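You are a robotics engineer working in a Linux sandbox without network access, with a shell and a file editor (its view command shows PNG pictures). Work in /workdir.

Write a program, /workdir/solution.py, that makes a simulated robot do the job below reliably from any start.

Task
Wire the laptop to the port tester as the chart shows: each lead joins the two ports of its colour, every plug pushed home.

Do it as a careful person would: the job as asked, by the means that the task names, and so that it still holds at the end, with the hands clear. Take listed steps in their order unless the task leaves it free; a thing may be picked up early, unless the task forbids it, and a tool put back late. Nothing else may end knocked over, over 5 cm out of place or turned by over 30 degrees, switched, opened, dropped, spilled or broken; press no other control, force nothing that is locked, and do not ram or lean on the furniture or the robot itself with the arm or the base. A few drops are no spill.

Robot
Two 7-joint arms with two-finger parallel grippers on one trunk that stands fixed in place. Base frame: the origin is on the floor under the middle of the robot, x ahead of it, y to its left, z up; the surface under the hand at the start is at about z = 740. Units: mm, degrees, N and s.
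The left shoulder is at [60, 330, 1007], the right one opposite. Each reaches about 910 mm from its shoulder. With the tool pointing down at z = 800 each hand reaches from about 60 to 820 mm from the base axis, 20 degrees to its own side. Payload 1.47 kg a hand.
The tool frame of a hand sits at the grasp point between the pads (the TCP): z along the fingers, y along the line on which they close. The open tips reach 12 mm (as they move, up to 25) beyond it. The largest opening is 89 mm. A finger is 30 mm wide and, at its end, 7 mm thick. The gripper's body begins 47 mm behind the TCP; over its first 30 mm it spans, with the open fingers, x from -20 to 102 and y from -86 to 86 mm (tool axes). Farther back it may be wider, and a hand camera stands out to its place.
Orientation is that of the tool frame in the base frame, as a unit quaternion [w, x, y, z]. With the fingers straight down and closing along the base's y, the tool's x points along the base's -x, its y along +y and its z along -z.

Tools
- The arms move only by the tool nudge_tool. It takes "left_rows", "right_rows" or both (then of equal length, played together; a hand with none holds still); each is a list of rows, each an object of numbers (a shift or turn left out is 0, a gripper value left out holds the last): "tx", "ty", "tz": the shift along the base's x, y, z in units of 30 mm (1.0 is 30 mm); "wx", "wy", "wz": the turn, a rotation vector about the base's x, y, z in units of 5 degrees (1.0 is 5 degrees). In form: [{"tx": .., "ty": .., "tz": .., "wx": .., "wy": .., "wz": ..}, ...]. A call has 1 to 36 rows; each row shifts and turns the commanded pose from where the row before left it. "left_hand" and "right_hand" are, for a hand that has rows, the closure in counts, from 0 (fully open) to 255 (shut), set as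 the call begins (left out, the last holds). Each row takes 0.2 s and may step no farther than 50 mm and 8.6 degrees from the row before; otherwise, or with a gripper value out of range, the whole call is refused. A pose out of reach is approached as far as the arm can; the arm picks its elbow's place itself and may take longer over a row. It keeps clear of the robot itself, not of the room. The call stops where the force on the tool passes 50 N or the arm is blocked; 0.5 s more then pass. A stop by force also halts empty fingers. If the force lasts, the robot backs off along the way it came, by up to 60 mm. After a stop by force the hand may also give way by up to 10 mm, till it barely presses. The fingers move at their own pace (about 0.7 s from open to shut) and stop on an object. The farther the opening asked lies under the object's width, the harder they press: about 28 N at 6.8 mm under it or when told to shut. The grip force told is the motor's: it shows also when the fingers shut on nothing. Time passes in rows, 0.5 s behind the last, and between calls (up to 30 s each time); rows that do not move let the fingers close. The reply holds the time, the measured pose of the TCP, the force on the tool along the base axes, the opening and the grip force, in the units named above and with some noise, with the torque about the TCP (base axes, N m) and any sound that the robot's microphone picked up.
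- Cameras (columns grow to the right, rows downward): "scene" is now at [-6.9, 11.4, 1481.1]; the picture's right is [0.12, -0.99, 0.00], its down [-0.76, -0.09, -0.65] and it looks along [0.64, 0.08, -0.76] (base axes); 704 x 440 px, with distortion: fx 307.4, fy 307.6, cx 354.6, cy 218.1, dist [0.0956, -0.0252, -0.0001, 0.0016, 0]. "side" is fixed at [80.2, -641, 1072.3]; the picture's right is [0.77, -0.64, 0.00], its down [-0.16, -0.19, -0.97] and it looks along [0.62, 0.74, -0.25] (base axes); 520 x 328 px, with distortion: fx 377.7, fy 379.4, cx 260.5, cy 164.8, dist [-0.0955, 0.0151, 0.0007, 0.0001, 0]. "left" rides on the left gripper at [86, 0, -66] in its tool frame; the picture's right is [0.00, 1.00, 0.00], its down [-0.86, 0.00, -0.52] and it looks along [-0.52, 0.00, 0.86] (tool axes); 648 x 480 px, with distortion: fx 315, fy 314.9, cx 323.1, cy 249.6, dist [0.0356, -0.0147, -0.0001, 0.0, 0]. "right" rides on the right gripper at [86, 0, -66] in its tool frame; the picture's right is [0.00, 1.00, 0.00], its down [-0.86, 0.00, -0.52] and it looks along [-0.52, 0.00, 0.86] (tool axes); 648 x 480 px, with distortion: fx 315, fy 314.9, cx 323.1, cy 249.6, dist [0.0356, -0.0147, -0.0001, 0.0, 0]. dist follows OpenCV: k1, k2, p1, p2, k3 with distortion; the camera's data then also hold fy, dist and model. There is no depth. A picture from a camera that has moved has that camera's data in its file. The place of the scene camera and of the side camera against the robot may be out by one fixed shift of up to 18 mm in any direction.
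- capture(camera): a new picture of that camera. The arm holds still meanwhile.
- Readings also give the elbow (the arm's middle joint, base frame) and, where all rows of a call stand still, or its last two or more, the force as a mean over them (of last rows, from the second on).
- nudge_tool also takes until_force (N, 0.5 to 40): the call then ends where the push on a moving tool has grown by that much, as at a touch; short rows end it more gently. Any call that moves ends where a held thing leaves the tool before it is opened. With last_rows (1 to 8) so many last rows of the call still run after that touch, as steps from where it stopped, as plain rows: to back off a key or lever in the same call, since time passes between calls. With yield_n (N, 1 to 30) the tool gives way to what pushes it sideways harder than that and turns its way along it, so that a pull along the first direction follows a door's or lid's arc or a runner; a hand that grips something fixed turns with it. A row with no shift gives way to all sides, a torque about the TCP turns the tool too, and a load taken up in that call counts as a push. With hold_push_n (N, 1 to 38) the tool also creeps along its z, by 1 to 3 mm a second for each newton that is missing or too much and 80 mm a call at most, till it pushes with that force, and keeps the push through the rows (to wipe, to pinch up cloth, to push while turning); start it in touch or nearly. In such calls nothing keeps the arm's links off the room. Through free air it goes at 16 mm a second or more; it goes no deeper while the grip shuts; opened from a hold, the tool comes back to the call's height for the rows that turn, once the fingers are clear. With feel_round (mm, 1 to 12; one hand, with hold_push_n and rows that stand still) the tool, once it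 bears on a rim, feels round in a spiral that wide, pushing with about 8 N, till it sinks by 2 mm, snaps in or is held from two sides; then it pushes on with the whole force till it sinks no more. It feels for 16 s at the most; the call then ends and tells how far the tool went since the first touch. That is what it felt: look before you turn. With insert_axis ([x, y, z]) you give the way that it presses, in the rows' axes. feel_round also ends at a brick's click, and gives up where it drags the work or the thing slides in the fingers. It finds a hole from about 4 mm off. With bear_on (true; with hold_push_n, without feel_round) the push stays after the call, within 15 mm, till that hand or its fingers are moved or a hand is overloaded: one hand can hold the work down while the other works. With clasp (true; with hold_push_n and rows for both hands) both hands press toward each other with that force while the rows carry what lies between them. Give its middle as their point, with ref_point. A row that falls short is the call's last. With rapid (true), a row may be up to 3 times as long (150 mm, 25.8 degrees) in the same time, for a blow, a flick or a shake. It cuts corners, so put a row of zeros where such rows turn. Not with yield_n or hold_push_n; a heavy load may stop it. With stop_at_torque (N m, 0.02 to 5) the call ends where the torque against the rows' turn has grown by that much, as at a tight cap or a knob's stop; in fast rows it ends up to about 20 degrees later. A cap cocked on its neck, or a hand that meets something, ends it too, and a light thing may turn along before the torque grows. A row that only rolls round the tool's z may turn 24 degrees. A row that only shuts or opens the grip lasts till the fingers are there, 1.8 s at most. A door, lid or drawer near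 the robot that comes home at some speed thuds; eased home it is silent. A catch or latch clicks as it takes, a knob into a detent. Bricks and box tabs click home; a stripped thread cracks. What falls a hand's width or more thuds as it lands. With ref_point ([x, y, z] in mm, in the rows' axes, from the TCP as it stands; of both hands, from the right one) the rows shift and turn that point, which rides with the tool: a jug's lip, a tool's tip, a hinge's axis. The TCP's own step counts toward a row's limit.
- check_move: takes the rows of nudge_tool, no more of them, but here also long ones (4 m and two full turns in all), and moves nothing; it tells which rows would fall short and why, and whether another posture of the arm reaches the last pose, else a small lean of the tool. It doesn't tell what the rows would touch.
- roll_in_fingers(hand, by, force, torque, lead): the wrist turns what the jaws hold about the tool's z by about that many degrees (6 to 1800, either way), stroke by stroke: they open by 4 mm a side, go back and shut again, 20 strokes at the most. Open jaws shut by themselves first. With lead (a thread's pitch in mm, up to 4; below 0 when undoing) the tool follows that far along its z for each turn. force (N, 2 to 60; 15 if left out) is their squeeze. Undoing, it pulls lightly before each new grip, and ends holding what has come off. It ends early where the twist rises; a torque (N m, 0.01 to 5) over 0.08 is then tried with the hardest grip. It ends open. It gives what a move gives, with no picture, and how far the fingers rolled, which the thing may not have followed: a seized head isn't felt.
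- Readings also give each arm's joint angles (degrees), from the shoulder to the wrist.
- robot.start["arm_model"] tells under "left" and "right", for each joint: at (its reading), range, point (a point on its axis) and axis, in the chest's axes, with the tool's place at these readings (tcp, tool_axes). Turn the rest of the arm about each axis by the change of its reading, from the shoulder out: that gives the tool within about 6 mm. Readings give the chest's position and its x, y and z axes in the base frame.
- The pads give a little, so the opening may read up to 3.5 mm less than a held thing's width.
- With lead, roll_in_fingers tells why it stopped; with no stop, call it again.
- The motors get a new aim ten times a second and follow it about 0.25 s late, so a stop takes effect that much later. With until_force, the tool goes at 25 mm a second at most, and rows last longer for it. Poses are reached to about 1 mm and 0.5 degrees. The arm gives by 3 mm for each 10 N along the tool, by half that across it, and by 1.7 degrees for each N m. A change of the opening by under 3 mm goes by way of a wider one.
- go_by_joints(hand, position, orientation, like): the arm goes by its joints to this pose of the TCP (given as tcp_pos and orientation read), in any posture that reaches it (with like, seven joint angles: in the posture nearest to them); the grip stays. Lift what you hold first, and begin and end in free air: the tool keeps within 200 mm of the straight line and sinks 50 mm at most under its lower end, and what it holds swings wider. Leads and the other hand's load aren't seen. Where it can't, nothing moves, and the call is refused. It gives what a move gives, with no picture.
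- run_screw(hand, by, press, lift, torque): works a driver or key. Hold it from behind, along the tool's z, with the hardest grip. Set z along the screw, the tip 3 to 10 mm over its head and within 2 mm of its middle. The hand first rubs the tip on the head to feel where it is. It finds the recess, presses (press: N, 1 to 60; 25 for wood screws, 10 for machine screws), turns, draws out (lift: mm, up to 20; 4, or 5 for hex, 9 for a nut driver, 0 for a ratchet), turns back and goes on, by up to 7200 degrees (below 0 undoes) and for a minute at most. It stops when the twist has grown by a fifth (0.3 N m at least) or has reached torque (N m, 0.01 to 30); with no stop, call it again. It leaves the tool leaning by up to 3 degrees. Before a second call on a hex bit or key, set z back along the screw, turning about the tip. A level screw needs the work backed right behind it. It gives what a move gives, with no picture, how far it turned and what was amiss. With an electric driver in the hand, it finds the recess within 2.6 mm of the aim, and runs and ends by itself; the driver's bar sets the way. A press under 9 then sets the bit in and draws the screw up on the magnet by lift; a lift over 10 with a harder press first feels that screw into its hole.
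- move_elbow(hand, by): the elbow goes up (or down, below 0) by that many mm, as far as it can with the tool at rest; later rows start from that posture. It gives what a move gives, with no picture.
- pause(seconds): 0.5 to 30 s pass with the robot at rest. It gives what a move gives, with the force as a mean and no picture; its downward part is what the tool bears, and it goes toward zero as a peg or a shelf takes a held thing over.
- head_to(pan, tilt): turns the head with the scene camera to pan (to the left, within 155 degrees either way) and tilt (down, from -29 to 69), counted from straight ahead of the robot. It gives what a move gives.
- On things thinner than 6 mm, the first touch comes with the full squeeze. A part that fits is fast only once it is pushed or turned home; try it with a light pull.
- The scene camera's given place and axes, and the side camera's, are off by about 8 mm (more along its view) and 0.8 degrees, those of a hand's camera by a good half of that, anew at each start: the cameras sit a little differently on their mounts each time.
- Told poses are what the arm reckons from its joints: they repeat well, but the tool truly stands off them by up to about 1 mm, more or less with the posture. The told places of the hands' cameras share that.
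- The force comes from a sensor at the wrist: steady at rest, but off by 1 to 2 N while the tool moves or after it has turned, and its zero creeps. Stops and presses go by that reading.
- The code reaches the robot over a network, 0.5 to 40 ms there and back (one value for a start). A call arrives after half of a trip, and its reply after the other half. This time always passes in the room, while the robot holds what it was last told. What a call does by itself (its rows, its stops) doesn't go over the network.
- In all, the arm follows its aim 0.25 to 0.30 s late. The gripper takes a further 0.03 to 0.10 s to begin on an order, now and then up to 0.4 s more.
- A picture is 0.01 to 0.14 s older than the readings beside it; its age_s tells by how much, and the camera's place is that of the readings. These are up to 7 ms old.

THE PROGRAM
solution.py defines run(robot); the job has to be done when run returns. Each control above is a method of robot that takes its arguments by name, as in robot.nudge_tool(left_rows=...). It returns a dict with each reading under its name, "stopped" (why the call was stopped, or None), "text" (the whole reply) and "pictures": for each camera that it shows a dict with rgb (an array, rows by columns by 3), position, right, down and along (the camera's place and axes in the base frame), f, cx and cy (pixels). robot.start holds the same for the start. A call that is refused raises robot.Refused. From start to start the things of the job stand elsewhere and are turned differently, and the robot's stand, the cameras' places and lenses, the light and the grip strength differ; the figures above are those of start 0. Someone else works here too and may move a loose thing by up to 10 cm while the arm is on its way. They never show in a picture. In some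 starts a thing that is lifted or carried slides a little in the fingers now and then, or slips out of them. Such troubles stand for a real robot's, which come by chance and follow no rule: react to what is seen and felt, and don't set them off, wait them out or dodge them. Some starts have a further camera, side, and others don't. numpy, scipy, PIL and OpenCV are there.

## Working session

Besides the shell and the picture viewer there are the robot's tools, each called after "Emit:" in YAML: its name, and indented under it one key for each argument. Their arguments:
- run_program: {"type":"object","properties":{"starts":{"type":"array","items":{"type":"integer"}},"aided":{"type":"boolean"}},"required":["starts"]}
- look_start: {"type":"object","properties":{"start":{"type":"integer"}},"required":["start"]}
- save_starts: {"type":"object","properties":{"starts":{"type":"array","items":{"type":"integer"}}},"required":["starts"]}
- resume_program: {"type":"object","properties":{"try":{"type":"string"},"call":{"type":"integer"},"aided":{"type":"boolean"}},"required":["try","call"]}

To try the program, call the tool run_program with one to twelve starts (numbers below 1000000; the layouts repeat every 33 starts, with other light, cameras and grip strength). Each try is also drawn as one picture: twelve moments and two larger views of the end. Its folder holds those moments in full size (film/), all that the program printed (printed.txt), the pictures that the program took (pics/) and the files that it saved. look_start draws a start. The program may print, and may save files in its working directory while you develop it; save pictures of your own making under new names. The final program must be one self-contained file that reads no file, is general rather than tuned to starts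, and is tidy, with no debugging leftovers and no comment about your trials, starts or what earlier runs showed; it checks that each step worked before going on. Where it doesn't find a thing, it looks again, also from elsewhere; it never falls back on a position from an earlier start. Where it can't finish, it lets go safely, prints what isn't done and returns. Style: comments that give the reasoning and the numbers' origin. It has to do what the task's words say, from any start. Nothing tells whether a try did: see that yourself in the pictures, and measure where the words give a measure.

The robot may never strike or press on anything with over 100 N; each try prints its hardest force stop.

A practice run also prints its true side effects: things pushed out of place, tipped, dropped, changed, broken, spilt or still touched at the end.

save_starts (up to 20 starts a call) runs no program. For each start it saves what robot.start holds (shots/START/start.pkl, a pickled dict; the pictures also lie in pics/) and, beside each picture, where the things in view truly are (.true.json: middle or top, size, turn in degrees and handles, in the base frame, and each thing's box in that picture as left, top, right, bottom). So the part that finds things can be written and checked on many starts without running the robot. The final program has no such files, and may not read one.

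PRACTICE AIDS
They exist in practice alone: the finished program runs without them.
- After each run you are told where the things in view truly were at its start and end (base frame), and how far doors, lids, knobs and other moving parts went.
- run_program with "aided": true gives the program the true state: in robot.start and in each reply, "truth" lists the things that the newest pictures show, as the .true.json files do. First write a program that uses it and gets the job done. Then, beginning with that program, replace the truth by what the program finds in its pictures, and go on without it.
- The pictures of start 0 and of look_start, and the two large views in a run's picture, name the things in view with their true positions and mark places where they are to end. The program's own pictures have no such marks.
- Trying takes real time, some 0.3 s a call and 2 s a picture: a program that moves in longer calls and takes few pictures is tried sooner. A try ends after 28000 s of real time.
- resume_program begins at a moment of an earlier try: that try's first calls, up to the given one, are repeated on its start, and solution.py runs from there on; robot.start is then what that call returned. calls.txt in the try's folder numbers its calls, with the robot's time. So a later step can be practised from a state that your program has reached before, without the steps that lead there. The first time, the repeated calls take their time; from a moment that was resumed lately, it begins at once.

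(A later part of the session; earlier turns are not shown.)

```bash
cd /workdir && cat src/c_rig.py src/d_plug.py
```

```text
# ----------------------------------------------------------------------------------------------
# The rig: the tester with the laptop clamped on top. Its coloured patches also calibrate the cameras.
# ----------------------------------------------------------------------------------------------

Patch = namedtuple("Patch", "colour middle upright width height")
PATCHES = (
    [Patch(c, np.add(ROW_MIDDLE["tester"], (0, PITCH * (3 - i), 0)), True, 31.9, 32.0)
     for i, c in enumerate(ROWS["tester"])]
    + [Patch(c, np.add(ROW_MIDDLE["laptop"], (0, PITCH * (3 - i), 0)), True, 29.8, 23.5)
       for i, c in enumerate(ROWS["laptop"])]
    # The labels on the tester's top are printed a little closer together than the ports.
    + [Patch(c, np.array([13.55, 0.15 + 41.23 * (3 - i), 50.4]), False, 31.1, 17.6)
       for i, c in enumerate(ROWS["tester"])]
)


class Rig:
    def __init__(self, x, y, z, heading):
        self.origin = np.array([x, y, z], float)
        self.heading = float(heading)
        self.axes = turn("z", heading)

    def at(self, points):
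        return self.origin + np.asarray(points, float) @ self.axes.T

    def local(self, points):
        return (np.asarray(points, float) - self.origin) @ self.axes

    def port(self, row, colour):
        return self.at(np.add(ROW_MIDDLE[row], (0, PITCH * (3 - ROWS[row].index(colour)), 0)))


def search_rig(view, xs, ys, headings):
    """The rig pose among those given that puts most patches on their colour, and their number."""
    x, y, heading = (a.ravel() for a in np.meshgrid(xs, ys, headings))
    cos, sin = np.cos(np.radians(heading)), np.sin(np.radians(heading))
    score = np.zeros(len(x))
    for patch in PATCHES:
        if patch.colour != "white":
            px, py, pz = patch.middle
            uv = view.project(np.stack([x + cos * px - sin * py, y + sin * px + cos * py,
                                        np.full(len(x), TABLE_Z + pz)], -1))
            strong = cv2.GaussianBlur((view.likeness(patch.colour) > 0.6).astype(np.float32), (0, 0), 2.5)
            score += sample(strong, uv) * view.shows(uv)
    best = score.argmax()
    return Rig(x[best], y[best], TABLE_Z, heading[best]), score[best]


def patch_axes(rig, patch):
    """Across the patch, along its height and out of it."""
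    x, y, z = rig.axes.T
    return (y, z, -x) if patch.upright else (y, x, z)


def common_shift(view, rig, reach=24):
    """The shift in pixels that lays the expected patches best on their colours."""
    shifts = np.stack(np.meshgrid(*[np.arange(-reach, reach + 1.0)] * 2), -1).reshape(-1, 1, 2)
    score = -0.001 * np.linalg.norm(shifts[:, 0], axis=1)
    for patch in PATCHES:
        if patch.colour != "white":
            across, along, _ = patch_axes(rig, patch)
            spots = [a * patch.width * across + b * patch.height * along
                     for a in (-0.45, -0.3, 0.3, 0.45) for b in (-0.45, -0.3, 0.3, 0.45)]
            uv = view.project(rig.at(patch.middle) + spots) + shifts
            score += (sample(view.likeness(patch.colour), uv) * view.shows(uv)).mean(1)
    return shifts[score.argmax(), 0]


def measure_patches(view, rig, shift=(0.0, 0.0)):
    """(place on the rig, pixel) for each patch whose four edges show where they should."""
    found = []
    step, margin = 0.25, 4.0
    for patch in PATCHES:
        across, along, out = patch_axes(rig, patch)
        middle = rig.at(patch.middle)
        if (view.place - middle) @ out < 0.35 * np.linalg.norm(view.place - middle):
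            continue
        a = np.arange(-patch.width / 2 - margin, patch.width / 2 + margin, step)
        b = np.arange(-patch.height / 2 - margin, patch.height / 2 + margin, step)
        uv = view.project(middle + a[None, :, None] * across + b[:, None, None] * along) + shift
        if not view.shows(uv[::4, ::4]).all():
            continue
        flat = cv2.remap(view.rgb, uv.astype(np.float32), None, cv2.INTER_CUBIC)
        offsets = []
        for profile, places, size in ((flat[abs(b) < 0.35 * patch.height].mean(0), a, patch.width),
                                      (flat[:, abs(a) < 0.35 * patch.width].mean(1), b, patch.height)):
            slope = np.linalg.norm(gaussian_filter1d(profile, 1.5, axis=0, order=1), axis=1)
            low, high = (places[0] + step * peak(slope, np.argmax(slope * (abs(places - end) < margin - 0.5)))
                         for end in (-size / 2, size / 2))
            if abs(high - low - size) < 1.1:
                offsets.append((low + high) / 2)
        if len(offsets) == 2:
            found.append((patch.middle, view.project(middle + offsets[0] * across + offsets[1] * along) + shift))
    return found


def calibrate(views, rig):
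    """Fit the camera's seat on the hand and the rig's pose to views taken from several sides.

    Gives the mount, the rig and the share of the measured patches that agree with them.
    """
    state = np.r_[np.zeros(6), rig.origin, rig.heading]
    table = rig.origin[2]
    spread = np.array([5.0, 5.0, 5.0, 0.6, 0.6, 0.6])  # how far a hand camera is said to sit off

    def misfit(state):
        errors = [0.3 * state[:6] / spread, [10 * (state[8] - table)]]
        for view, found in zip(views, seen):
            view.remount(state[:6])
            if found:
                places, pixels = map(np.array, zip(*found))
                errors.append((view.project(Rig(*state[6:]).at(places)) - pixels).ravel())
        return np.concatenate(errors)

    for rough in (True, True, False, False):
        rig = Rig(*state[6:])
        seen = [measure_patches(view, rig, common_shift(view, rig) if rough else (0.0, 0.0)) for view in views]
        state = least_squares(misfit, state, loss="soft_l1" if rough else "cauchy", f_scale=0.5).x
        errors = misfit(state)[7:].reshape(-1, 2)
    good = np.linalg.norm(errors, axis=1) < 1.0
    note("calib", [len(f) for f in seen], np.median(abs(errors)), state)
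    return state[:6], Rig(*state[6:]), good.sum() / max(len(good), 25)


# ----------------------------------------------------------------------------------------------
# Finding and measuring plugs
# ----------------------------------------------------------------------------------------------

class Plug:
    """A plug's pose: the middle of its body, the heading of its tip, the tip's rise, its roll."""

    def __init__(self, colour, pose, quality=0.0):
        self.colour, self.kind = colour, KINDS[colour]
        self.pose = np.array(pose, float)
        self.middle = self.pose[:3]
        self.heading, self.rise, self.roll = self.pose[3:]
        self.axes = Rotation.from_euler("ZYX", (self.heading, -self.rise, self.roll), degrees=True).as_matrix()
        self.quality = quality

    def at(self, points):
        return self.middle + np.asarray(points, float) @ self.axes.T

    def along(self, distances):
        return self.middle + np.multiply.outer(distances, self.axes[:, 0])

    @property
    def tip(self):
        return self.along(self.kind.length / 2 + self.kind.tip)

    def outline(self):
        """The corners, in its own frame, of what shows in its colour.

        Of a white plug only the top is brighter than the table. A round one is an eight-sided prism.
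        """
        kind = self.kind
        if kind.round:
            section = [toward(22.5 + 45 * i)[:2] * kind.width / 2 / np.cos(np.pi / 8) for i in range(8)]
        else:
            levels = (1,) if kind.hue is None else (-1, 1)
            section = [(y * kind.width / 2, z * kind.height / 2) for y in (-1, 1) for z in levels]
        return np.array([(x * kind.length / 2, y, z) for x in (-1, 1) for y, z in section])


class Plan:
    """A map of a level plane, one cell a millimetre: rows go along x and columns along y."""

    def __init__(self, x_range, y_range):
        self.corner = np.array([x_range[0], y_range[0]], float)
        self.x, self.y = np.meshgrid(np.arange(*x_range), np.arange(*y_range), indexing="ij")

    def pixels(self, view, z):
        return view.project(np.stack([self.x, self.y, np.full(self.x.shape, z)], -1)).astype(np.float32)

    def read(self, layer, points, outside=0.0):
        cells = np.asarray(points, float)[..., :2] - self.corner
        return map_coordinates(layer, np.moveaxis(cells, -1, 0), order=1, cval=outside)


def flatten(image, pixels):
    return cv2.remap(image, pixels, None, cv2.INTER_LINEAR)


def disc(diameter):
    return cv2.getStructuringElement(cv2.MORPH_ELLIPSE, (int(diameter) | 1,) * 2)


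def plug_template(kind, heading, reach=36):
    """Weights for a plan: colour on the body and on the cone behind it, none beside or before it."""
    x, y = np.mgrid[-reach:reach + 1, -reach:reach + 1]
    cos, sin, _ = toward(heading)
    ahead, aside = x * cos + y * sin, np.abs(y * cos - x * sin)
    half_length, half_width = kind.length / 2, kind.width / 2
    body = (abs(ahead) < half_length) & (aside < half_width)
    cone = (-ahead > half_length + 3) & (-ahead < half_length + 16) & (aside < 2)
    ring = (abs(ahead) < half_length + 12) & (aside < half_width + 7)
    ring &= ((abs(ahead) > half_length + 3) | (aside > half_width + 2)) & ((ahead > 0) | (aside > 5))
    nose = ring & (ahead > 0) & (aside < 3)
    return (body / body.sum() + 0.2 * (cone / cone.sum() - nose / nose.sum()) - ring / ring.sum()).astype(np.float32)


def spot_plugs(view, colour, plan, floor, usable):
    """Rough poses of what may be plugs of that colour lying at the height floor."""
    kind = KINDS[colour]
    z = floor + kind.height / 2
    pixels = plan.pixels(view, floor + kind.height if kind.hue is None else z)
    like = np.minimum(flatten(view.likeness(colour) * usable, pixels), 1.0)
    # Blurring by a third of the body's width keeps a plug and thins a cable out; what is still
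    # there after a far wider blur is a cloth, a tray or a mat.
    bulk = cv2.GaussianBlur(like, (0, 0), 0.33 * kind.width) * (cv2.blur(like, (61, 61)) < 0.33)
    found, reach = [], 56
    padded = np.pad(like, reach)
    templates = {heading: plug_template(kind, heading) for heading in range(0, 360, 6)}
    while bulk.max() > 0.42 and len(found) < 5:
        row, column = np.unravel_index(bulk.argmax(), bulk.shape)
        window = padded[row:row + 2 * reach + 1, column:column + 2 * reach + 1]
        scores = {heading: cv2.matchTemplate(window, template, cv2.TM_CCORR) for heading, template in templates.items()}
        heading = max(scores, key=lambda h: scores[h].max())
        best = scores[heading]
        cell = np.add((row, column), np.unravel_index(best.argmax(), best.shape)) - len(best) // 2
        found.append(Plug(colour, (*(plan.corner + cell), z, heading, 0, 0), best.max()))
        cv2.line(bulk, (int(column), int(row)), (int(cell[1]), int(cell[0])), 0, 36)
    return sorted((plug for plug in found if plug.quality > 0.45), key=lambda plug: -plug.quality)


def trace_outline(view, plug, reach):
    """Follow the plug's expected outline and look within reach pixels for where its colour ends.

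    Gives the outline's points in the plug's frame, their outward normals in the picture, the edge
    found for each and how much the likeness drops there.
    """
    model = plug.outline()
    uv = view.project(plug.at(model))
    hull = cv2.convexHull(uv.astype(np.float32), returnPoints=False).ravel()
    points, normals = [np.zeros((0, 3))], [np.zeros((0, 2))]
    for i, j in zip(hull, np.roll(hull, -1)):
        side = uv[j] - uv[i]
        count = int(np.linalg.norm(side) / 2.0)
        if count:
            normal = np.array([side[1], -side[0]]) / np.linalg.norm(side)
            # The ends are left out, since the corners are rounded.
            share = 0.1 + 0.8 * (np.arange(count) + 0.5) / count
            points.append(model[i] + share[:, None] * (model[j] - model[i]))
            normals.append(np.tile(normal * np.sign(normal @ (uv[i] - uv.mean(0))), (count, 1)))
    points, normals = np.concatenate(points), np.concatenate(normals)
    uv = view.project(plug.at(points))
    # Where the cone and the cable cross the outline there is no edge.
    tail = view.project(plug.along(-plug.kind.length / 2 - np.arange(0.0, 2 * RELIEF)))
    scale = view.focal[0] / max((plug.middle - view.place) @ view.axes[2], 1.0)
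    clear = np.linalg.norm(uv[:, None] - tail, axis=2).min(1) > 3.8 * scale
    points, normals, uv = points[clear], normals[clear], uv[clear]

    offsets = np.arange(-reach - 2.0, reach + 2.01, 0.5)
    profiles = sample(view.likeness(plug.colour), uv[:, None] + offsets[:, None] * normals[:, None])
    slopes = -gaussian_filter1d(profiles, 1.0, axis=1, order=1)
    best = np.argmax(slopes * np.exp(-0.5 * (offsets / reach) ** 2) * (abs(offsets) <= reach), axis=1)
    places = offsets[0] + 0.5 * np.array([peak(slope, i) for slope, i in zip(slopes, best)])
    rows = np.arange(len(best))
    drop = profiles[rows, np.maximum(best - 4, 0)] - profiles[rows, np.minimum(best + 4, len(offsets) - 1)]
    return points, normals, uv + places[:, None] * normals, drop


def fit_plug(views, plug, freedom, reaches=(7.0, 4.0, 2.5)):
    """Lay the plug's outline on the edges in the views. freedom: how far each number may be off.

    The result's quality is the share of the outline that lies within a pixel of a clear edge.
    """
    prior, freedom = plug.pose, np.maximum(freedom, 1e-3)
    state = np.zeros(7)  # the pose's change in units of freedom, and how much blur swells the outline

    def misfit(state):
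        moved = Plug(plug.colour, prior + state[:6] * freedom)
        return [((view.project(moved.at(points)) - edges) * normals).sum(1) + 0.3 * state[6]
                for view, (points, normals, edges, _) in zip(views, traces)]

    def cost(state):
        errors = np.concatenate(misfit(state))
        # Stray edges count less and less; neighbouring points share their errors, hence the 0.7.
        return np.r_[0.7 * weights * np.sign(errors) * np.sqrt(np.log1p((errors / 0.6) ** 2)), state]

    for reach in reaches:
        traces = [trace_outline(view, plug, reach) for view in views]
        weights = np.clip((np.concatenate([trace[3] for trace in traces]) - 0.15) / 0.25, 0, 1)
        state = least_squares(cost, state, xtol=1e-3, ftol=1e-3, max_nfev=15).x
        plug = Plug(plug.colour, prior + state[:6] * freedom)
    plug.quality = float(np.sum(weights * (abs(np.concatenate(misfit(state))) < 1.0)) / max(len(weights), 10))
    plug.swell = 0.3*state[6]
    return plug
```

```bash
cd /workdir && cat src/e_arm.py src/z_debug.py dev/e4.py dev/lib.py dev/last.sh dev/mont.py dev/t2.py
```

```text
# ----------------------------------------------------------------------------------------------
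# Moving
# ----------------------------------------------------------------------------------------------

class Arm:
    """One arm with its camera. Rows are relative, so it keeps track of the commanded pose."""

    def __init__(self, body, name):
        self.body, self.name = body, name
        self.side = 1.0 if name == "left" else -1.0
        start = body.robot.start
        self.shoulder = np.add(start["arm_model"][name]["point"][0], start["chest position"])
        self.mount, self.cast, self.rig = np.zeros(6), None, None
        self.aim, self.aim_axes = self.place, self.axes

    def read(self, what):
        return self.body.reading[f"{self.name}_{what}"]

    @property
    def place(self):
        return np.array(self.read("tcp_pos"), float)

    @property
    def axes(self):
        return Rotation.from_quat(np.roll(self.read("orientation"), -1)).as_matrix()

    @property
    def opening(self):
        return self.read("grip_width")

    @property
    def heading(self):
        return self.wound(heading_of(self.aim_axes[:, 1]) - 90.0, self.aim, self.read("joint angles")[6])

    def wound(self, heading, place, wrist=0.0):
        """heading plus the whole turns that bring the last joint nearest to the angle wrist.

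        That joint is at 0 when the hand heads for its own shoulder. Headings counted this way can
        be blended straight: the joint then never has to pass its stops at 175 degrees.
        """
        middle = heading_of(place - self.shoulder) + self.side * (180.0 + wrist)
        return middle + wrap(heading - middle)

    def slack(self, place):
        """How far from stretched the arm is with the fingers down at place (links from arm_model)."""
        offset = np.asarray(place, float) - self.shoulder
        return 648.0 - np.hypot(np.hypot(offset[..., 0], offset[..., 1]) - 76.0, offset[..., 2] + 247.0)

    def route(self, stops, step=40.0):
        """Poses, one a row, through stops of (place, heading[, lean]), easing in and out."""
        lean = np.degrees(np.arcsin(-self.aim_axes[2, 0]))
        knots = np.array([(*self.aim, self.heading, lean)] + [(*s[0], s[1], s[2] if len(s) > 2 else 0.0) for s in stops])
        legs = np.diff(knots, axis=0)
        rows = np.maximum(np.linalg.norm(legs[:, :3], axis=1) / step, np.linalg.norm(legs[:, 3:], axis=1) / 7.8)
        marks = np.r_[0.0, np.cumsum(rows + 1e-6)]
        count = int(np.ceil(marks[-1] + 1.2)) if marks[-1] * step > 15 else max(1, int(np.ceil(marks[-1])))
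        pace = np.minimum(np.minimum(np.arange(count), np.arange(count)[::-1]) * 0.5 + 0.45, 1.0)
        along = marks[-1] * np.cumsum(pace) / pace.sum()
        poses = np.stack([np.interp(along, marks, column) for column in knots.T], 1)
        return [(pose[:3], tool_axes(pose[3], pose[4])) for pose in poses]

    def go(self, *stops, step=40.0, **options):
        return self.body.play({self: self.route(stops, step)}, **options)

    def shift(self, by, step=40.0, **options):
        """Move straight, in even rows, without turning."""
        count = max(1, int(np.ceil(np.linalg.norm(by) / step)))
        poses = [(self.aim + np.multiply(by, i / count), self.aim_axes) for i in range(1, count + 1)]
        return self.body.play({self: poses}, **options)

    def grip(self, opening):
        return self.shift(np.zeros(3), opening=opening, rest=1)

    def unwind(self, place, heading):
        """Go to a pose in the plain posture: elbow up, last joint on the near side of its stops."""
        azimuth = heading_of(place - self.shoulder)
        like = [-self.side * azimuth, 10.0, 0.0, 110.0, 0.0, 60.0, self.side * (heading - azimuth) - 180.0]
        orientation = np.roll(Rotation.from_matrix(tool_axes(heading)).as_quat(), 1)
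        self.body.reading = self.body.robot.go_by_joints(
            hand=self.name, position=list(map(float, place)), orientation=list(map(float, orientation)),
            like=list(map(float, np.clip(like, -175, 175))))
        self.aim, self.aim_axes = self.place, self.axes
        note("unwind", self.name, self.place - place, self.read("joint angles"), self.body.reading["stopped"])

    def look(self):
        picture = self.body.robot.capture(camera=self.name)["pictures"][self.name]
        return keep(self, View(picture, self.mount, self.cast, self.opening))


class Body:
    """The robot with its newest readings."""

    def __init__(self, robot):
        self.robot, self.reading = robot, robot.start
        self.heard = ""
        self.arms = [Arm(self, "left"), Arm(self, "right")]

    def play(self, routes, opening=None, rest=0, **options):
        """Run each arm's poses together; rest adds still rows. True if nothing stopped them."""
        count = max(map(len, routes.values())) + rest
        self.heard = ""
        for first in range(0, count, 36):
            call, paths = dict(options), {}
            for arm, poses in routes.items():
                path = paths[arm] = [(arm.aim, arm.aim_axes)]
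                path += [poses[min(i, len(poses) - 1)] for i in range(first, min(first + 36, count))]
                call[f"{arm.name}_rows"] = [row_between(a, b) for a, b in zip(path, path[1:])]
                if opening is not None:
                    call[f"{arm.name}_hand"] = int(np.clip(round((88.9 - opening) * 255 / 88.9), 0, 255))
            self.reading = self.robot.nudge_tool(**call)
            self.heard += str(self.reading.get("heard", ""))
            stopped = bool(self.reading["stopped"])
            for arm, path in paths.items():
                arm.aim, arm.aim_axes = path[-1]
                off = Rotation.from_matrix(arm.axes @ arm.aim_axes.T).as_rotvec(degrees=True)
                trace(arm, off, options)
                astray = np.linalg.norm(arm.place - arm.aim) > 4.0 or np.linalg.norm(off) > 2.0
                stopped |= astray
                # A stop or a row out of reach moves the robot's own aim to where the tool is.
                # Otherwise the reading scatters round the aim, and only nudges our copy of it.
                trust = 1.0 if self.reading["stopped"] or astray else 0.25
                arm.aim = arm.aim + trust * (arm.place - arm.aim)
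                arm.aim_axes = Rotation.from_rotvec(trust * off, degrees=True).as_matrix() @ arm.aim_axes
            if stopped:
                return False
        return True


def row_between(a, b):
    shift = (b[0] - a[0]) / 30.0
    spin = Rotation.from_matrix(b[1] @ a[1].T).as_rotvec(degrees=True)
    spin *= min(1.0, 8.5 / max(np.linalg.norm(spin), 1e-9)) / 5.0
    return dict(zip(("tx", "ty", "tz", "wx", "wy", "wz"), map(float, (*shift, *spin))))



import pickle, time, os
np.set_printoptions(suppress=True, precision=2, linewidth=200)
_T0=time.time(); _N=[0]; _C=[0]
def note(*a): print('  #',*[round(float(x),2) if isinstance(x,(float,np.floating)) else x for x in a])
def keep(arm,view):
    _N[0]+=1
    pickle.dump(dict(view.picture,mount=arm.mount,cast=arm.cast,opening=arm.opening,arm=arm.name,tcp=arm.place,rig=None if arm.rig is None else (*arm.rig.origin,arm.rig.heading),truth=arm.body.reading.get('truth')),open('p%03d.pkl'%_N[0],'wb'))
    print('  pic p%03d'%_N[0],arm.name,'off',view.tcp-arm.place)
    return view
def trace(arm,off,options):
    r=arm.body.reading
    print('    >c%d t%.0f r%.0f'%(_C[0],r['clock'],time.time()-_T0),arm.name[0],arm.aim.round(1),'h%.0f'%arm.heading,'e',(arm.place-arm.aim).round(1),off.round(1),'F',arm.read('contact_force'),'w',arm.opening,np.round(arm.read('joint angles')).astype(int),r['text'].split('head pan')[1].partition('\n')[2].replace('\n',' | ').replace('the force on the tool changed by as much as was asked; the commanded pose now lies on the row\'s line, as far along as the tool got','touch')[:400])
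class _Count:
    def __init__(s,r): s._r=r
    def __getattr__(s,k):
        v=getattr(s._r,k)
        if k in('start','Refused'): return v
        def f(**kw):
            _C[0]+=1; return v(**kw)
        return f
_run=run
def run(robot): _run(_Count(robot))
def run(robot):
    body=Body(robot); L,R=body.arms
    for a in body.arms: a.unwind(np.array([470,a.side*230,1000.]),a.side*0.)
    best=None
    for a in body.arms:
        v=a.look(); a.cast=colour_cast(v,0); v=View(v.picture,None,a.cast,a.opening)
        a.rig,s=search_rig(v,np.arange(500,760,4.),np.arange(-350,350,4.),np.arange(-12,12.1,3)); note(a.cast,a.rig.origin,s)
    park=lambda a:(np.array([360,a.side*540,1020.]),a.side*90.)
    for a,o in((L,R),(R,L)):
        o.go(park(o))
        y=a.side*max(a.side*a.rig.origin[1]+20,-80)-a.rig.origin[1]
        views=[]
        for x,z,h,l in((-50,170,0,0),(-35,70,0,0),(10,125,0,0),(-30,150,70,0),(-20,150,125,0),(-20,150,180,0),(-30,110,180,-40)):
            a.go((a.rig.at((x,y,z)),a.side*h,l),rest=2); views.append(a.look())
        a.mount,a.rig,q=calibrate(views,a.rig); note(q)
        a.go((a.rig.at((-60,y,100)),a.side*90),(a.rig.at((-60,y,32)),0),opening=22,rest=1)
        a.shift(-12*UP,step=1,until_force=3); a.look()
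        a.shift(60*UP)
        a.go((np.array([490,a.rig.origin[1]+a.side*230,990]),a.side*10),opening=0); a.look()
        cs=set()
        for t in robot.start['truth']:
            if 'plug' in t['name'] and t['centre'][0]<650 and a.side*(t['centre'][1]-a.rig.origin[1])>0:
                c=np.array(t['centre']); h=a.wound(t['yaw']-90,c); note(t['name'],c,h)
                a.go((c+40*toward(h)+90*UP,h),opening=40,rest=1); a.look()
                a.go((c-6*toward(h)+50*UP,h),rest=1); a.look()
import glob,pickle,sys,os
for _f in sorted(glob.glob('/workdir/src/[a-y]*.py')): exec(compile(open(_f).read(),_f,'exec'))
np.set_printoptions(suppress=True, precision=2, linewidth=200)
def note(*a): print('  #',*[round(float(x),2) if isinstance(x,(float,np.floating)) else x for x in a])
def P(run,i): return pickle.load(open(f'/workdir/runs/{run}/p{i:03d}.pkl','rb'))
def draw(view,plugs,r=55,sc=3,like=None):
    c=view.project(plugs[0].middle); 
    M=np.array([[sc,0,-(c[0]-r)*sc],[0,sc,-(c[1]-r)*sc]])
    src=view.picture['rgb'][:,:,::-1] if like is None else cv2.cvtColor((view.likeness(like)*200).astype(np.uint8),cv2.COLOR_GRAY2BGR)
    im=cv2.warpAffine(np.ascontiguousarray(src),M,(int(2*r*sc),int(2*r*sc)),flags=cv2.INTER_CUBIC)
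    for p,col in zip(plugs,[(255,255,0),(255,0,255),(0,0,0)]*3):
        uv=(view.project(p.at(p.outline()))-c+r)*sc
        cv2.polylines(im,[cv2.convexHull((uv*16).astype(np.int32))],True,col,1,cv2.LINE_AA,4)
        t=(view.project(p.tip)-c+r)*sc; cv2.circle(im,tuple(t.astype(int)),2,col,-1)
    cv2.putText(im,'%.2f'%plugs[0].quality,(2,12),0,.4,(0,0,255),1)
    return im
def sheet(ims,cols,name='a'):
    H=max(i.shape[0] for i in ims);W=max(i.shape[1] for i in ims)
    o=np.zeros((H*((len(ims)+cols-1)//cols),W*cols,3),np.uint8)
    for k,i in enumerate(ims): o[k//cols*H:k//cols*H+i.shape[0],k%cols*W:k%cols*W+i.shape[1]]=i
    cv2.imwrite('/workdir/view/'+name+'.png',o)
cd /workdir/runs; cd $(ls -d * | tail -1); pwd
import sys,pickle,cv2,numpy as np
# usage: mont.py out cols scale [crop=x0,y0,x1,y1] files...
out,cols,sc=sys.argv[1],int(sys.argv[2]),float(sys.argv[3]); fs=sys.argv[4:]; crop=None
if fs[0].startswith('crop='): crop=list(map(int,fs[0][5:].split(','))); fs=fs[1:]
ims=[]
for f in fs:
    im=pickle.load(open(f,'rb'))['rgb'][:,:,::-1] if f.endswith('pkl') else cv2.imread(f)
    if crop: im=im[crop[1]:crop[3],crop[0]:crop[2]]
    im=cv2.resize(np.ascontiguousarray(im),None,fx=sc,fy=sc,interpolation=cv2.INTER_CUBIC if sc>1 else cv2.INTER_AREA)
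    cv2.putText(im,f.split('/')[-1][:-4],(4,16),0,.5,(0,255,255),1)
    ims.append(im)
H=max(i.shape[0] for i in ims);W=max(i.shape[1] for i in ims)
o=np.zeros((H*((len(ims)+cols-1)//cols),W*cols,3),np.uint8)
for k,i in enumerate(ims): o[k//cols*H:k//cols*H+i.shape[0],k%cols*W:k%cols*W+i.shape[1]]=i
cv2.imwrite('/workdir/view/'+out+'.png',o)
exec(open('/workdir/dev/lib.py').read())
import time
ims=[]; D={}
for s in(0,7,22,32):
  run=f'007_start{s}'
  for ids,cols in((range(11,18),('purple','white','blue','green')),(list(range(26,31))+[18,19,20],('red','yellow','orange'))):
    vs=[]
    for i in ids:
        p=P(run,i); m,o,h=pickle.load(open(f'runs/{run}/cal_{p["arm"]}.pk','rb')); rig=Rig(*o,h)
        v=View(dict(p,position=p['position']+p['tcp']-View(p).tcp),m,p['cast'],p['opening']); v.us=v.free.copy(); v.fill(v.us,rig.at(corners(TESTER_BOX)),0); v.fill(v.us,rig.at(corners(LAPTOP_BOX)),0); vs.append(v)
    plan=Plan((400,660),(o[1]-430,o[1]+520))
    for c in cols:
        F=[]
        for v in vs:
            f=spot_plugs(v,c,plan,740,v.us)
            if f:
                g=fit_plug([v],f[0],(5,5,0,10,0,0)); F.append((v,f[0],g))
        print(s,c,' '.join('%.2f/%.2f'%(f.quality,g.quality) for v,f,g in F))
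        F=[x for x in F if x[2].quality>.55]
        if not F: continue
        g=max(F,key=lambda x:x[2].quality)[2]; V=[v for v,f,k in F if np.linalg.norm(k.middle-g.middle)<4]
        g=fit_plug(V,g,(5,5,3,10,5,5)); print('    ',g.pose,round(g.quality,2),round(g.swell,2),np.std([k.pose[[0,1,3]] for v,f,k in F if v in V],0))
        v=min(V,key=lambda v:np.linalg.norm(v.place-g.middle)+300*abs((v.place-g.middle)@g.axes[:,0])/np.linalg.norm(v.place-g.middle))
        ims.append(draw(v,[g],r=70,sc=1.4)); D.setdefault(c,[]).append((V,g))
sheet(ims,7)
for c,L in D.items():
    k0=KINDS[c]; T=[]
    for V,g in L:
        for v in V:
            if np.linalg.norm(v.place-g.middle)<260:
                g2=fit_plug([v],Plug(c,(*g.pose[:2],740+k0.height/2,g.heading,0,0)),(5,5,0,10,0,0)); T.append((v,g2,trace_outline(v,g2,5)))
    def res(x):
        o=[]
        for n,(v,g,(pt,nr,ed,dr)) in enumerate(T):
            d=x[4+3*n:7+3*n]; g=Plug(c,g.pose+[d[0],d[1],(x[2]-k0.height)/2,d[2],0,0])
            o.append((((v.project(g.at(pt*x[:3]/k0[2:5]))-ed)*nr).sum(1)+x[3])*(dr>.3))
        return np.r_[np.concatenate(o),x[3]*5]
    r=least_squares(res,np.r_[k0[2:5],0,np.zeros(3*len(T))],loss='cauchy',f_scale=.5); print(c,len(T),r.x[:4],np.median(abs(r.fun)))
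```

```bash
cd /workdir && ls runs/007_start7 runs/007_start7/film | head -70; python dev/mont.py b 2 1 runs/007_start7/p011.pkl runs/007_start7/p026.pkl runs/007_start22/p011.pkl runs/007_start22/p026.pkl
```

```text
runs/007_start7:
cal_left.pk
cal_right.pk
calls.txt
film
film.png
p001.pkl
p002.pkl
p003.pkl
p004.pkl
p005.pkl
p006.pkl
p007.pkl
p008.pkl
p009.pkl
p010.pkl
p011.pkl
p012.pkl
p013.pkl
p014.pkl
p015.pkl
p016.pkl
p017.pkl
p018.pkl
p019.pkl
p020.pkl
p021.pkl
p022.pkl
p023.pkl
p024.pkl
p025.pkl
p026.pkl
p027.pkl
p028.pkl
p029.pkl
p030.pkl
pics
printed.txt
solution.py

runs/007_start7/film:
00_0s.png
01_12s.png
02_18s.png
03_30s.png
04_43s.png
05_48s.png
06_61s.png
07_67s.png
08_80s.png
09_95s.png
10_101s.png
11_106s.png
```

View /workdir/view/b.png

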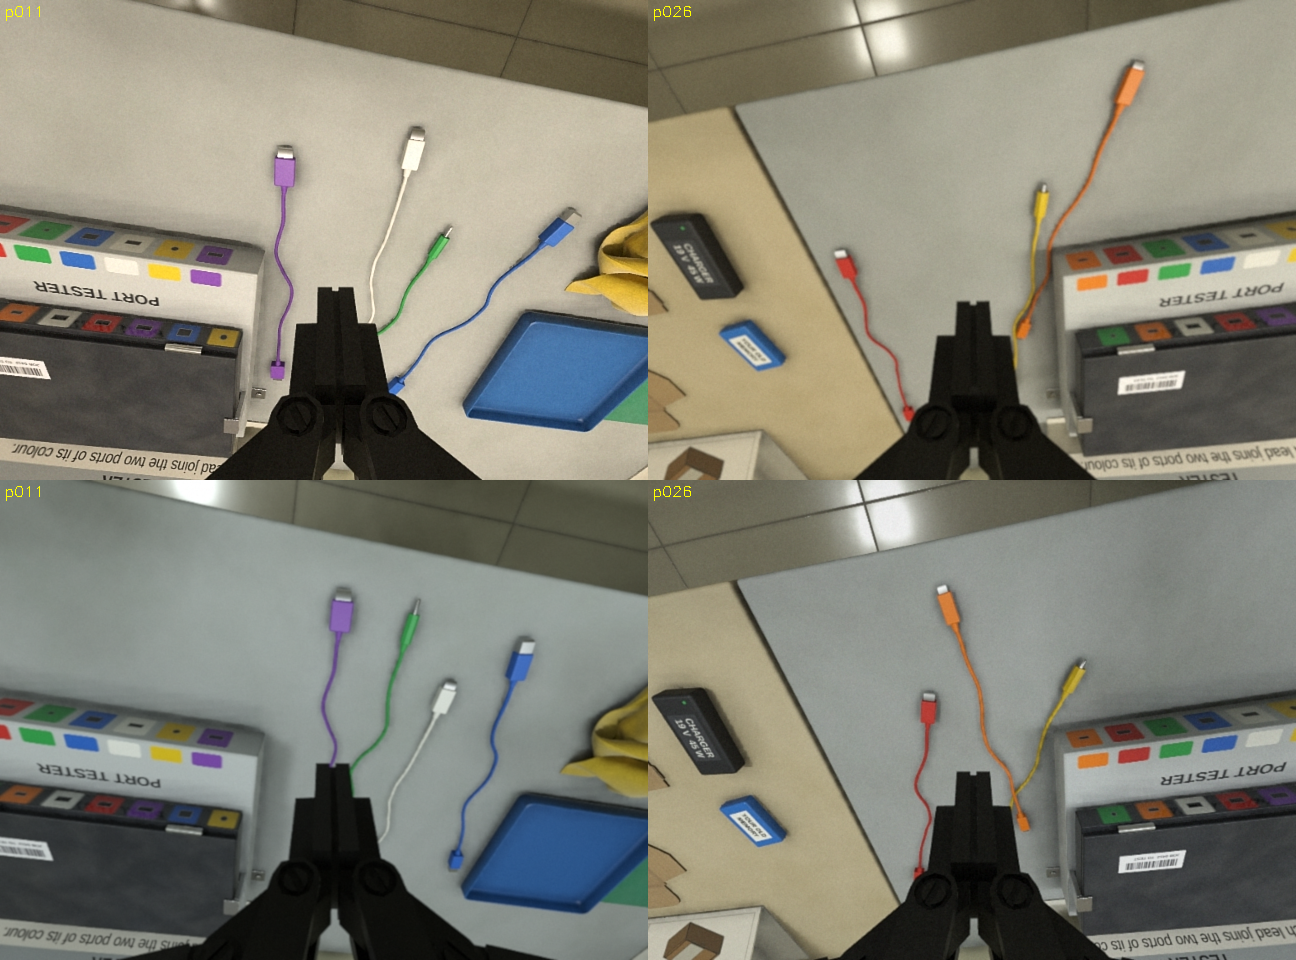

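View /workdir/start0/pics/000_scene.png

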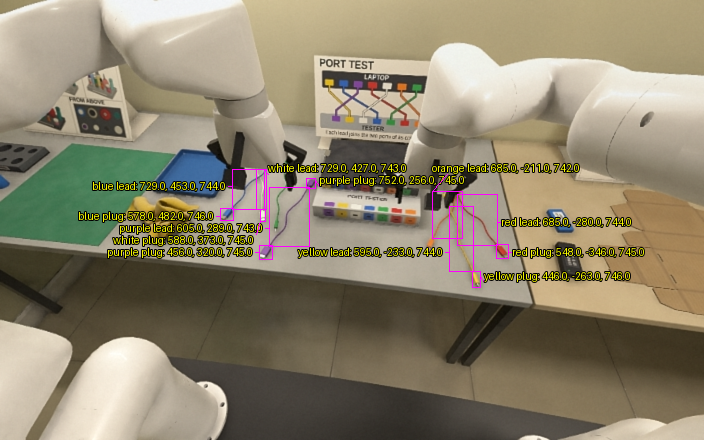

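```bash
cd /workdir && cat dev/t1.py && python dev/t1.py 2>&1 | tail -40; grep -n "pic p0" runs/007_start7/printed.txt | head -32; grep -n "snap" -B3 -A3 runs/006_start0/printed.txt | cut -c1-400 | head -30
```

```text
exec(open('/workdir/dev/lib.py').read())
for s in(0,7,22,32):
  for ids in (range(3,9),None):
    run=f'007_start{s}'
    if ids is None: ids=range(18,24)
    for mode in(0,1):
        vs=[]
        for i in ids:
            p=P(run,i); v=View(p,None,p['cast'],p['opening'])
            if mode: v=View(dict(p,position=p['position']+p['tcp']-v.tcp),None,p['cast'],p['opening'])
            vs.append(v)
        print(s,p['arm'],mode,end=''); m,r,q=calibrate(vs,Rig(*p['rig']))
        if mode: pickle.dump((m,r.origin,r.heading),open(f'/workdir/runs/{run}/cal_{p["arm"]}.pk','wb'))
0 left 0  # calib [15, 4, 15, 9, 2, 6] 0.1 [  1.83  -5.52  -0.76  -0.22   0.38   0.34 610.63  39.16 740.     0.09]
0 left 1  # calib [15, 4, 15, 9, 3, 6] 0.11 [  1.39  -6.5   -0.53  -0.28   0.58   0.11 610.17  38.32 740.     0.37]
0 right 0  # calib [14, 4, 14, 7, 3, 6] 0.09 [ -0.29  -1.     4.76  -0.51   0.07   0.13 610.92  38.56 740.     0.1 ]
0 right 1  # calib [14, 4, 14, 7, 3, 6] 0.12 [ -0.02  -1.54   4.01  -0.67   0.02   0.35 610.3   38.78 740.    -0.14]
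7 left 0  # calib [15, 2, 14, 8, 4, 7] 0.09 [ -4.17   1.68   3.82  -0.38   0.05   0.01 610.02  37.6  740.    -0.02]
7 left 1  # calib [15, 2, 14, 8, 4, 7] 0.09 [ -3.82   1.04   4.27  -0.41  -0.06   0.07 610.13  38.74 740.    -0.11]
7 right 0  # calib [14, 4, 16, 9, 4, 6] 0.08 [ -0.7   -3.48  -3.71   0.06   0.07  -0.12 608.64  39.21 740.     0.26]
7 right 1  # calib [15, 4, 16, 8, 4, 6] 0.08 [ -0.8   -3.94  -4.48  -0.09   0.06   0.11 609.54  38.75 740.     0.01]
22 left 0  # calib [12, 2, 7, 5, 2, 3] 0.13 [  -3.04    3.59   -3.17    0.22   -0.07   -0.17  610.9  -211.6   740.      0.14]
22 left 1  # calib [12, 2, 7, 5, 2, 3] 0.13 [  -3.3     3.     -3.16    0.19    0.02   -0.29  610.93 -210.77  740.      0.28]
22 right 0  # calib [16, 4, 14, 6, 4, 6] 0.08 [  -0.29   -0.26   -2.57   -0.15   -0.19    0.22  608.42 -210.43  740.      0.07]
22 right 1  # calib [16, 4, 14, 6, 4, 6] 0.1 [  -0.65   -0.36   -3.4    -0.16   -0.05   -0.04  608.93 -209.75  740.      0.37]
32 left 0  # calib [13, 4, 14, 7, 3, 6] 0.13 [  -3.35    0.01    3.33    0.16   -0.39    0.13  608.94 -111.14  740.     -0.34]
32 left 1  # calib [13, 4, 14, 7, 3, 6] 0.13 [  -3.89   -0.77    3.62    0.08   -0.2     0.02  609.61 -111.4   740.     -0.2 ]
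32 right 0  # calib [15, 3, 12, 7, 4, 6] 0.11 [   2.34    2.21    0.29    0.45    0.08    0.46  611.36 -109.91  740.      0.  ]
32 right 1  # calib [15, 3, 12, 7, 4, 6] 0.13 [   1.88    2.64   -0.29    0.55    0.21    0.4   610.89 -110.49  740.      0.08]
3:  pic p001 left off [-0.42 -0.97 -0.66]
5:  pic p002 right off [-1.46  0.36  0.45]
9:  pic p003 left off [-0.43 -1.31 -0.49]
11:  pic p004 left off [-0.52 -1.01 -0.76]
13:  pic p005 left off [-0.34 -1.14 -0.68]
15:  pic p006 left off [-0.15 -1.34 -0.7 ]
17:  pic p007 left off [-0.07 -1.49 -0.66]
19:  pic p008 left off [ 0.13 -1.13 -0.57]
21:  pic p009 left off [ 0.13 -0.92 -0.08]
26:  pic p010 left off [-0.64 -1.47 -0.66]
29:  pic p011 left off [-0.49 -1.18 -1.01]
32:  pic p012 left off [-0.04 -1.3  -0.42]
34:  pic p013 left off [ 0.23 -1.46 -0.66]
37:  pic p014 left off [ 0.32 -0.83 -0.89]
39:  pic p015 left off [ 0.21 -0.78 -0.63]
42:  pic p016 left off [ 0.38 -1.04 -0.49]
44:  pic p017 left off [-0.07 -0.88 -0.41]
47:  pic p018 right off [-0.98  0.39  0.75]
49:  pic p019 right off [-1.39 -0.    0.8 ]
51:  pic p020 right off [-1.27  0.44  0.63]
53:  pic p021 right off [-0.99  0.43  0.81]
55:  pic p022 right off [-0.74  0.9   0.74]
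57:  pic p023 right off [-0.45  0.43  0.68]
59:  pic p024 right off [-0.7   0.03  0.79]
64:  pic p025 right off [-1.34  0.02  0.82]
67:  pic p026 right off [-1.12  0.13  0.11]
70:  pic p027 right off [-0.25 -0.03  0.73]
72:  pic p028 right off [-0.26  0.14  0.73]
75:  pic p029 right off [-0.44  0.38  0.69]
77:  pic p030 right off [-0.44  0.24  0.39]
81-move right [592.4 -44.7 788. ] err [-5.1 -0.5  0.1] [-0.12  0.57  0.  ] F [-11.0, -2.0, 5.7] w 16.1 stop None clock 62.1 real 1.6 [25.6, 37.8, 3.1, 94.1, -1.5, 49.2, -151.5] []
82-   >> , tilt: [6.9, 49.6] M [-0.07, 0.08, -0.05] [0.0, -0.03, 0.0] G 27.7 0.2
83-move right [594.4 -44.7 788. ] err [-4.  -0.4  0. ] [-0.    0.46  0.  ] F [-8.2, -1.4, 4.3] w 16.1 stop None clock 63.1 real 1.6 [25.5, 38.2, 3.1, 93.5, -1.5, 49.3, -151.7] []
84:   >> heard: snap M [-0.04, 0.07, -0.04] [0.02, -0.06, 0.0] G 28.0 0.0
85-move right [596.4 -44.7 788. ] err [-5.3 -0.5  0. ] [-0.12  0.57  0.  ] F [-10.4, -1.7, 4.2] w 16.1 stop None clock 64.1 real 1.8 [25.4, 38.4, 3.1, 92.9, -1.5, 49.7, -151.7] []
86-   >> , tilt: [6.9, 49.6] M [-0.05, 0.1, -0.06] [-0.01, -0.05, 0.0] G 27.4 0.0
87-move right [598.4 -44.7 788. ] err [-7.1 -0.5  0.1] [-0.23  0.92  0.  ] F [-16.2, -3.7, 6.7] w 16.1 stop None clock 65.1 real 1.3 [25.4, 38.7, 3.1, 92.4, -1.5, 50.3, -151.7] []
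```

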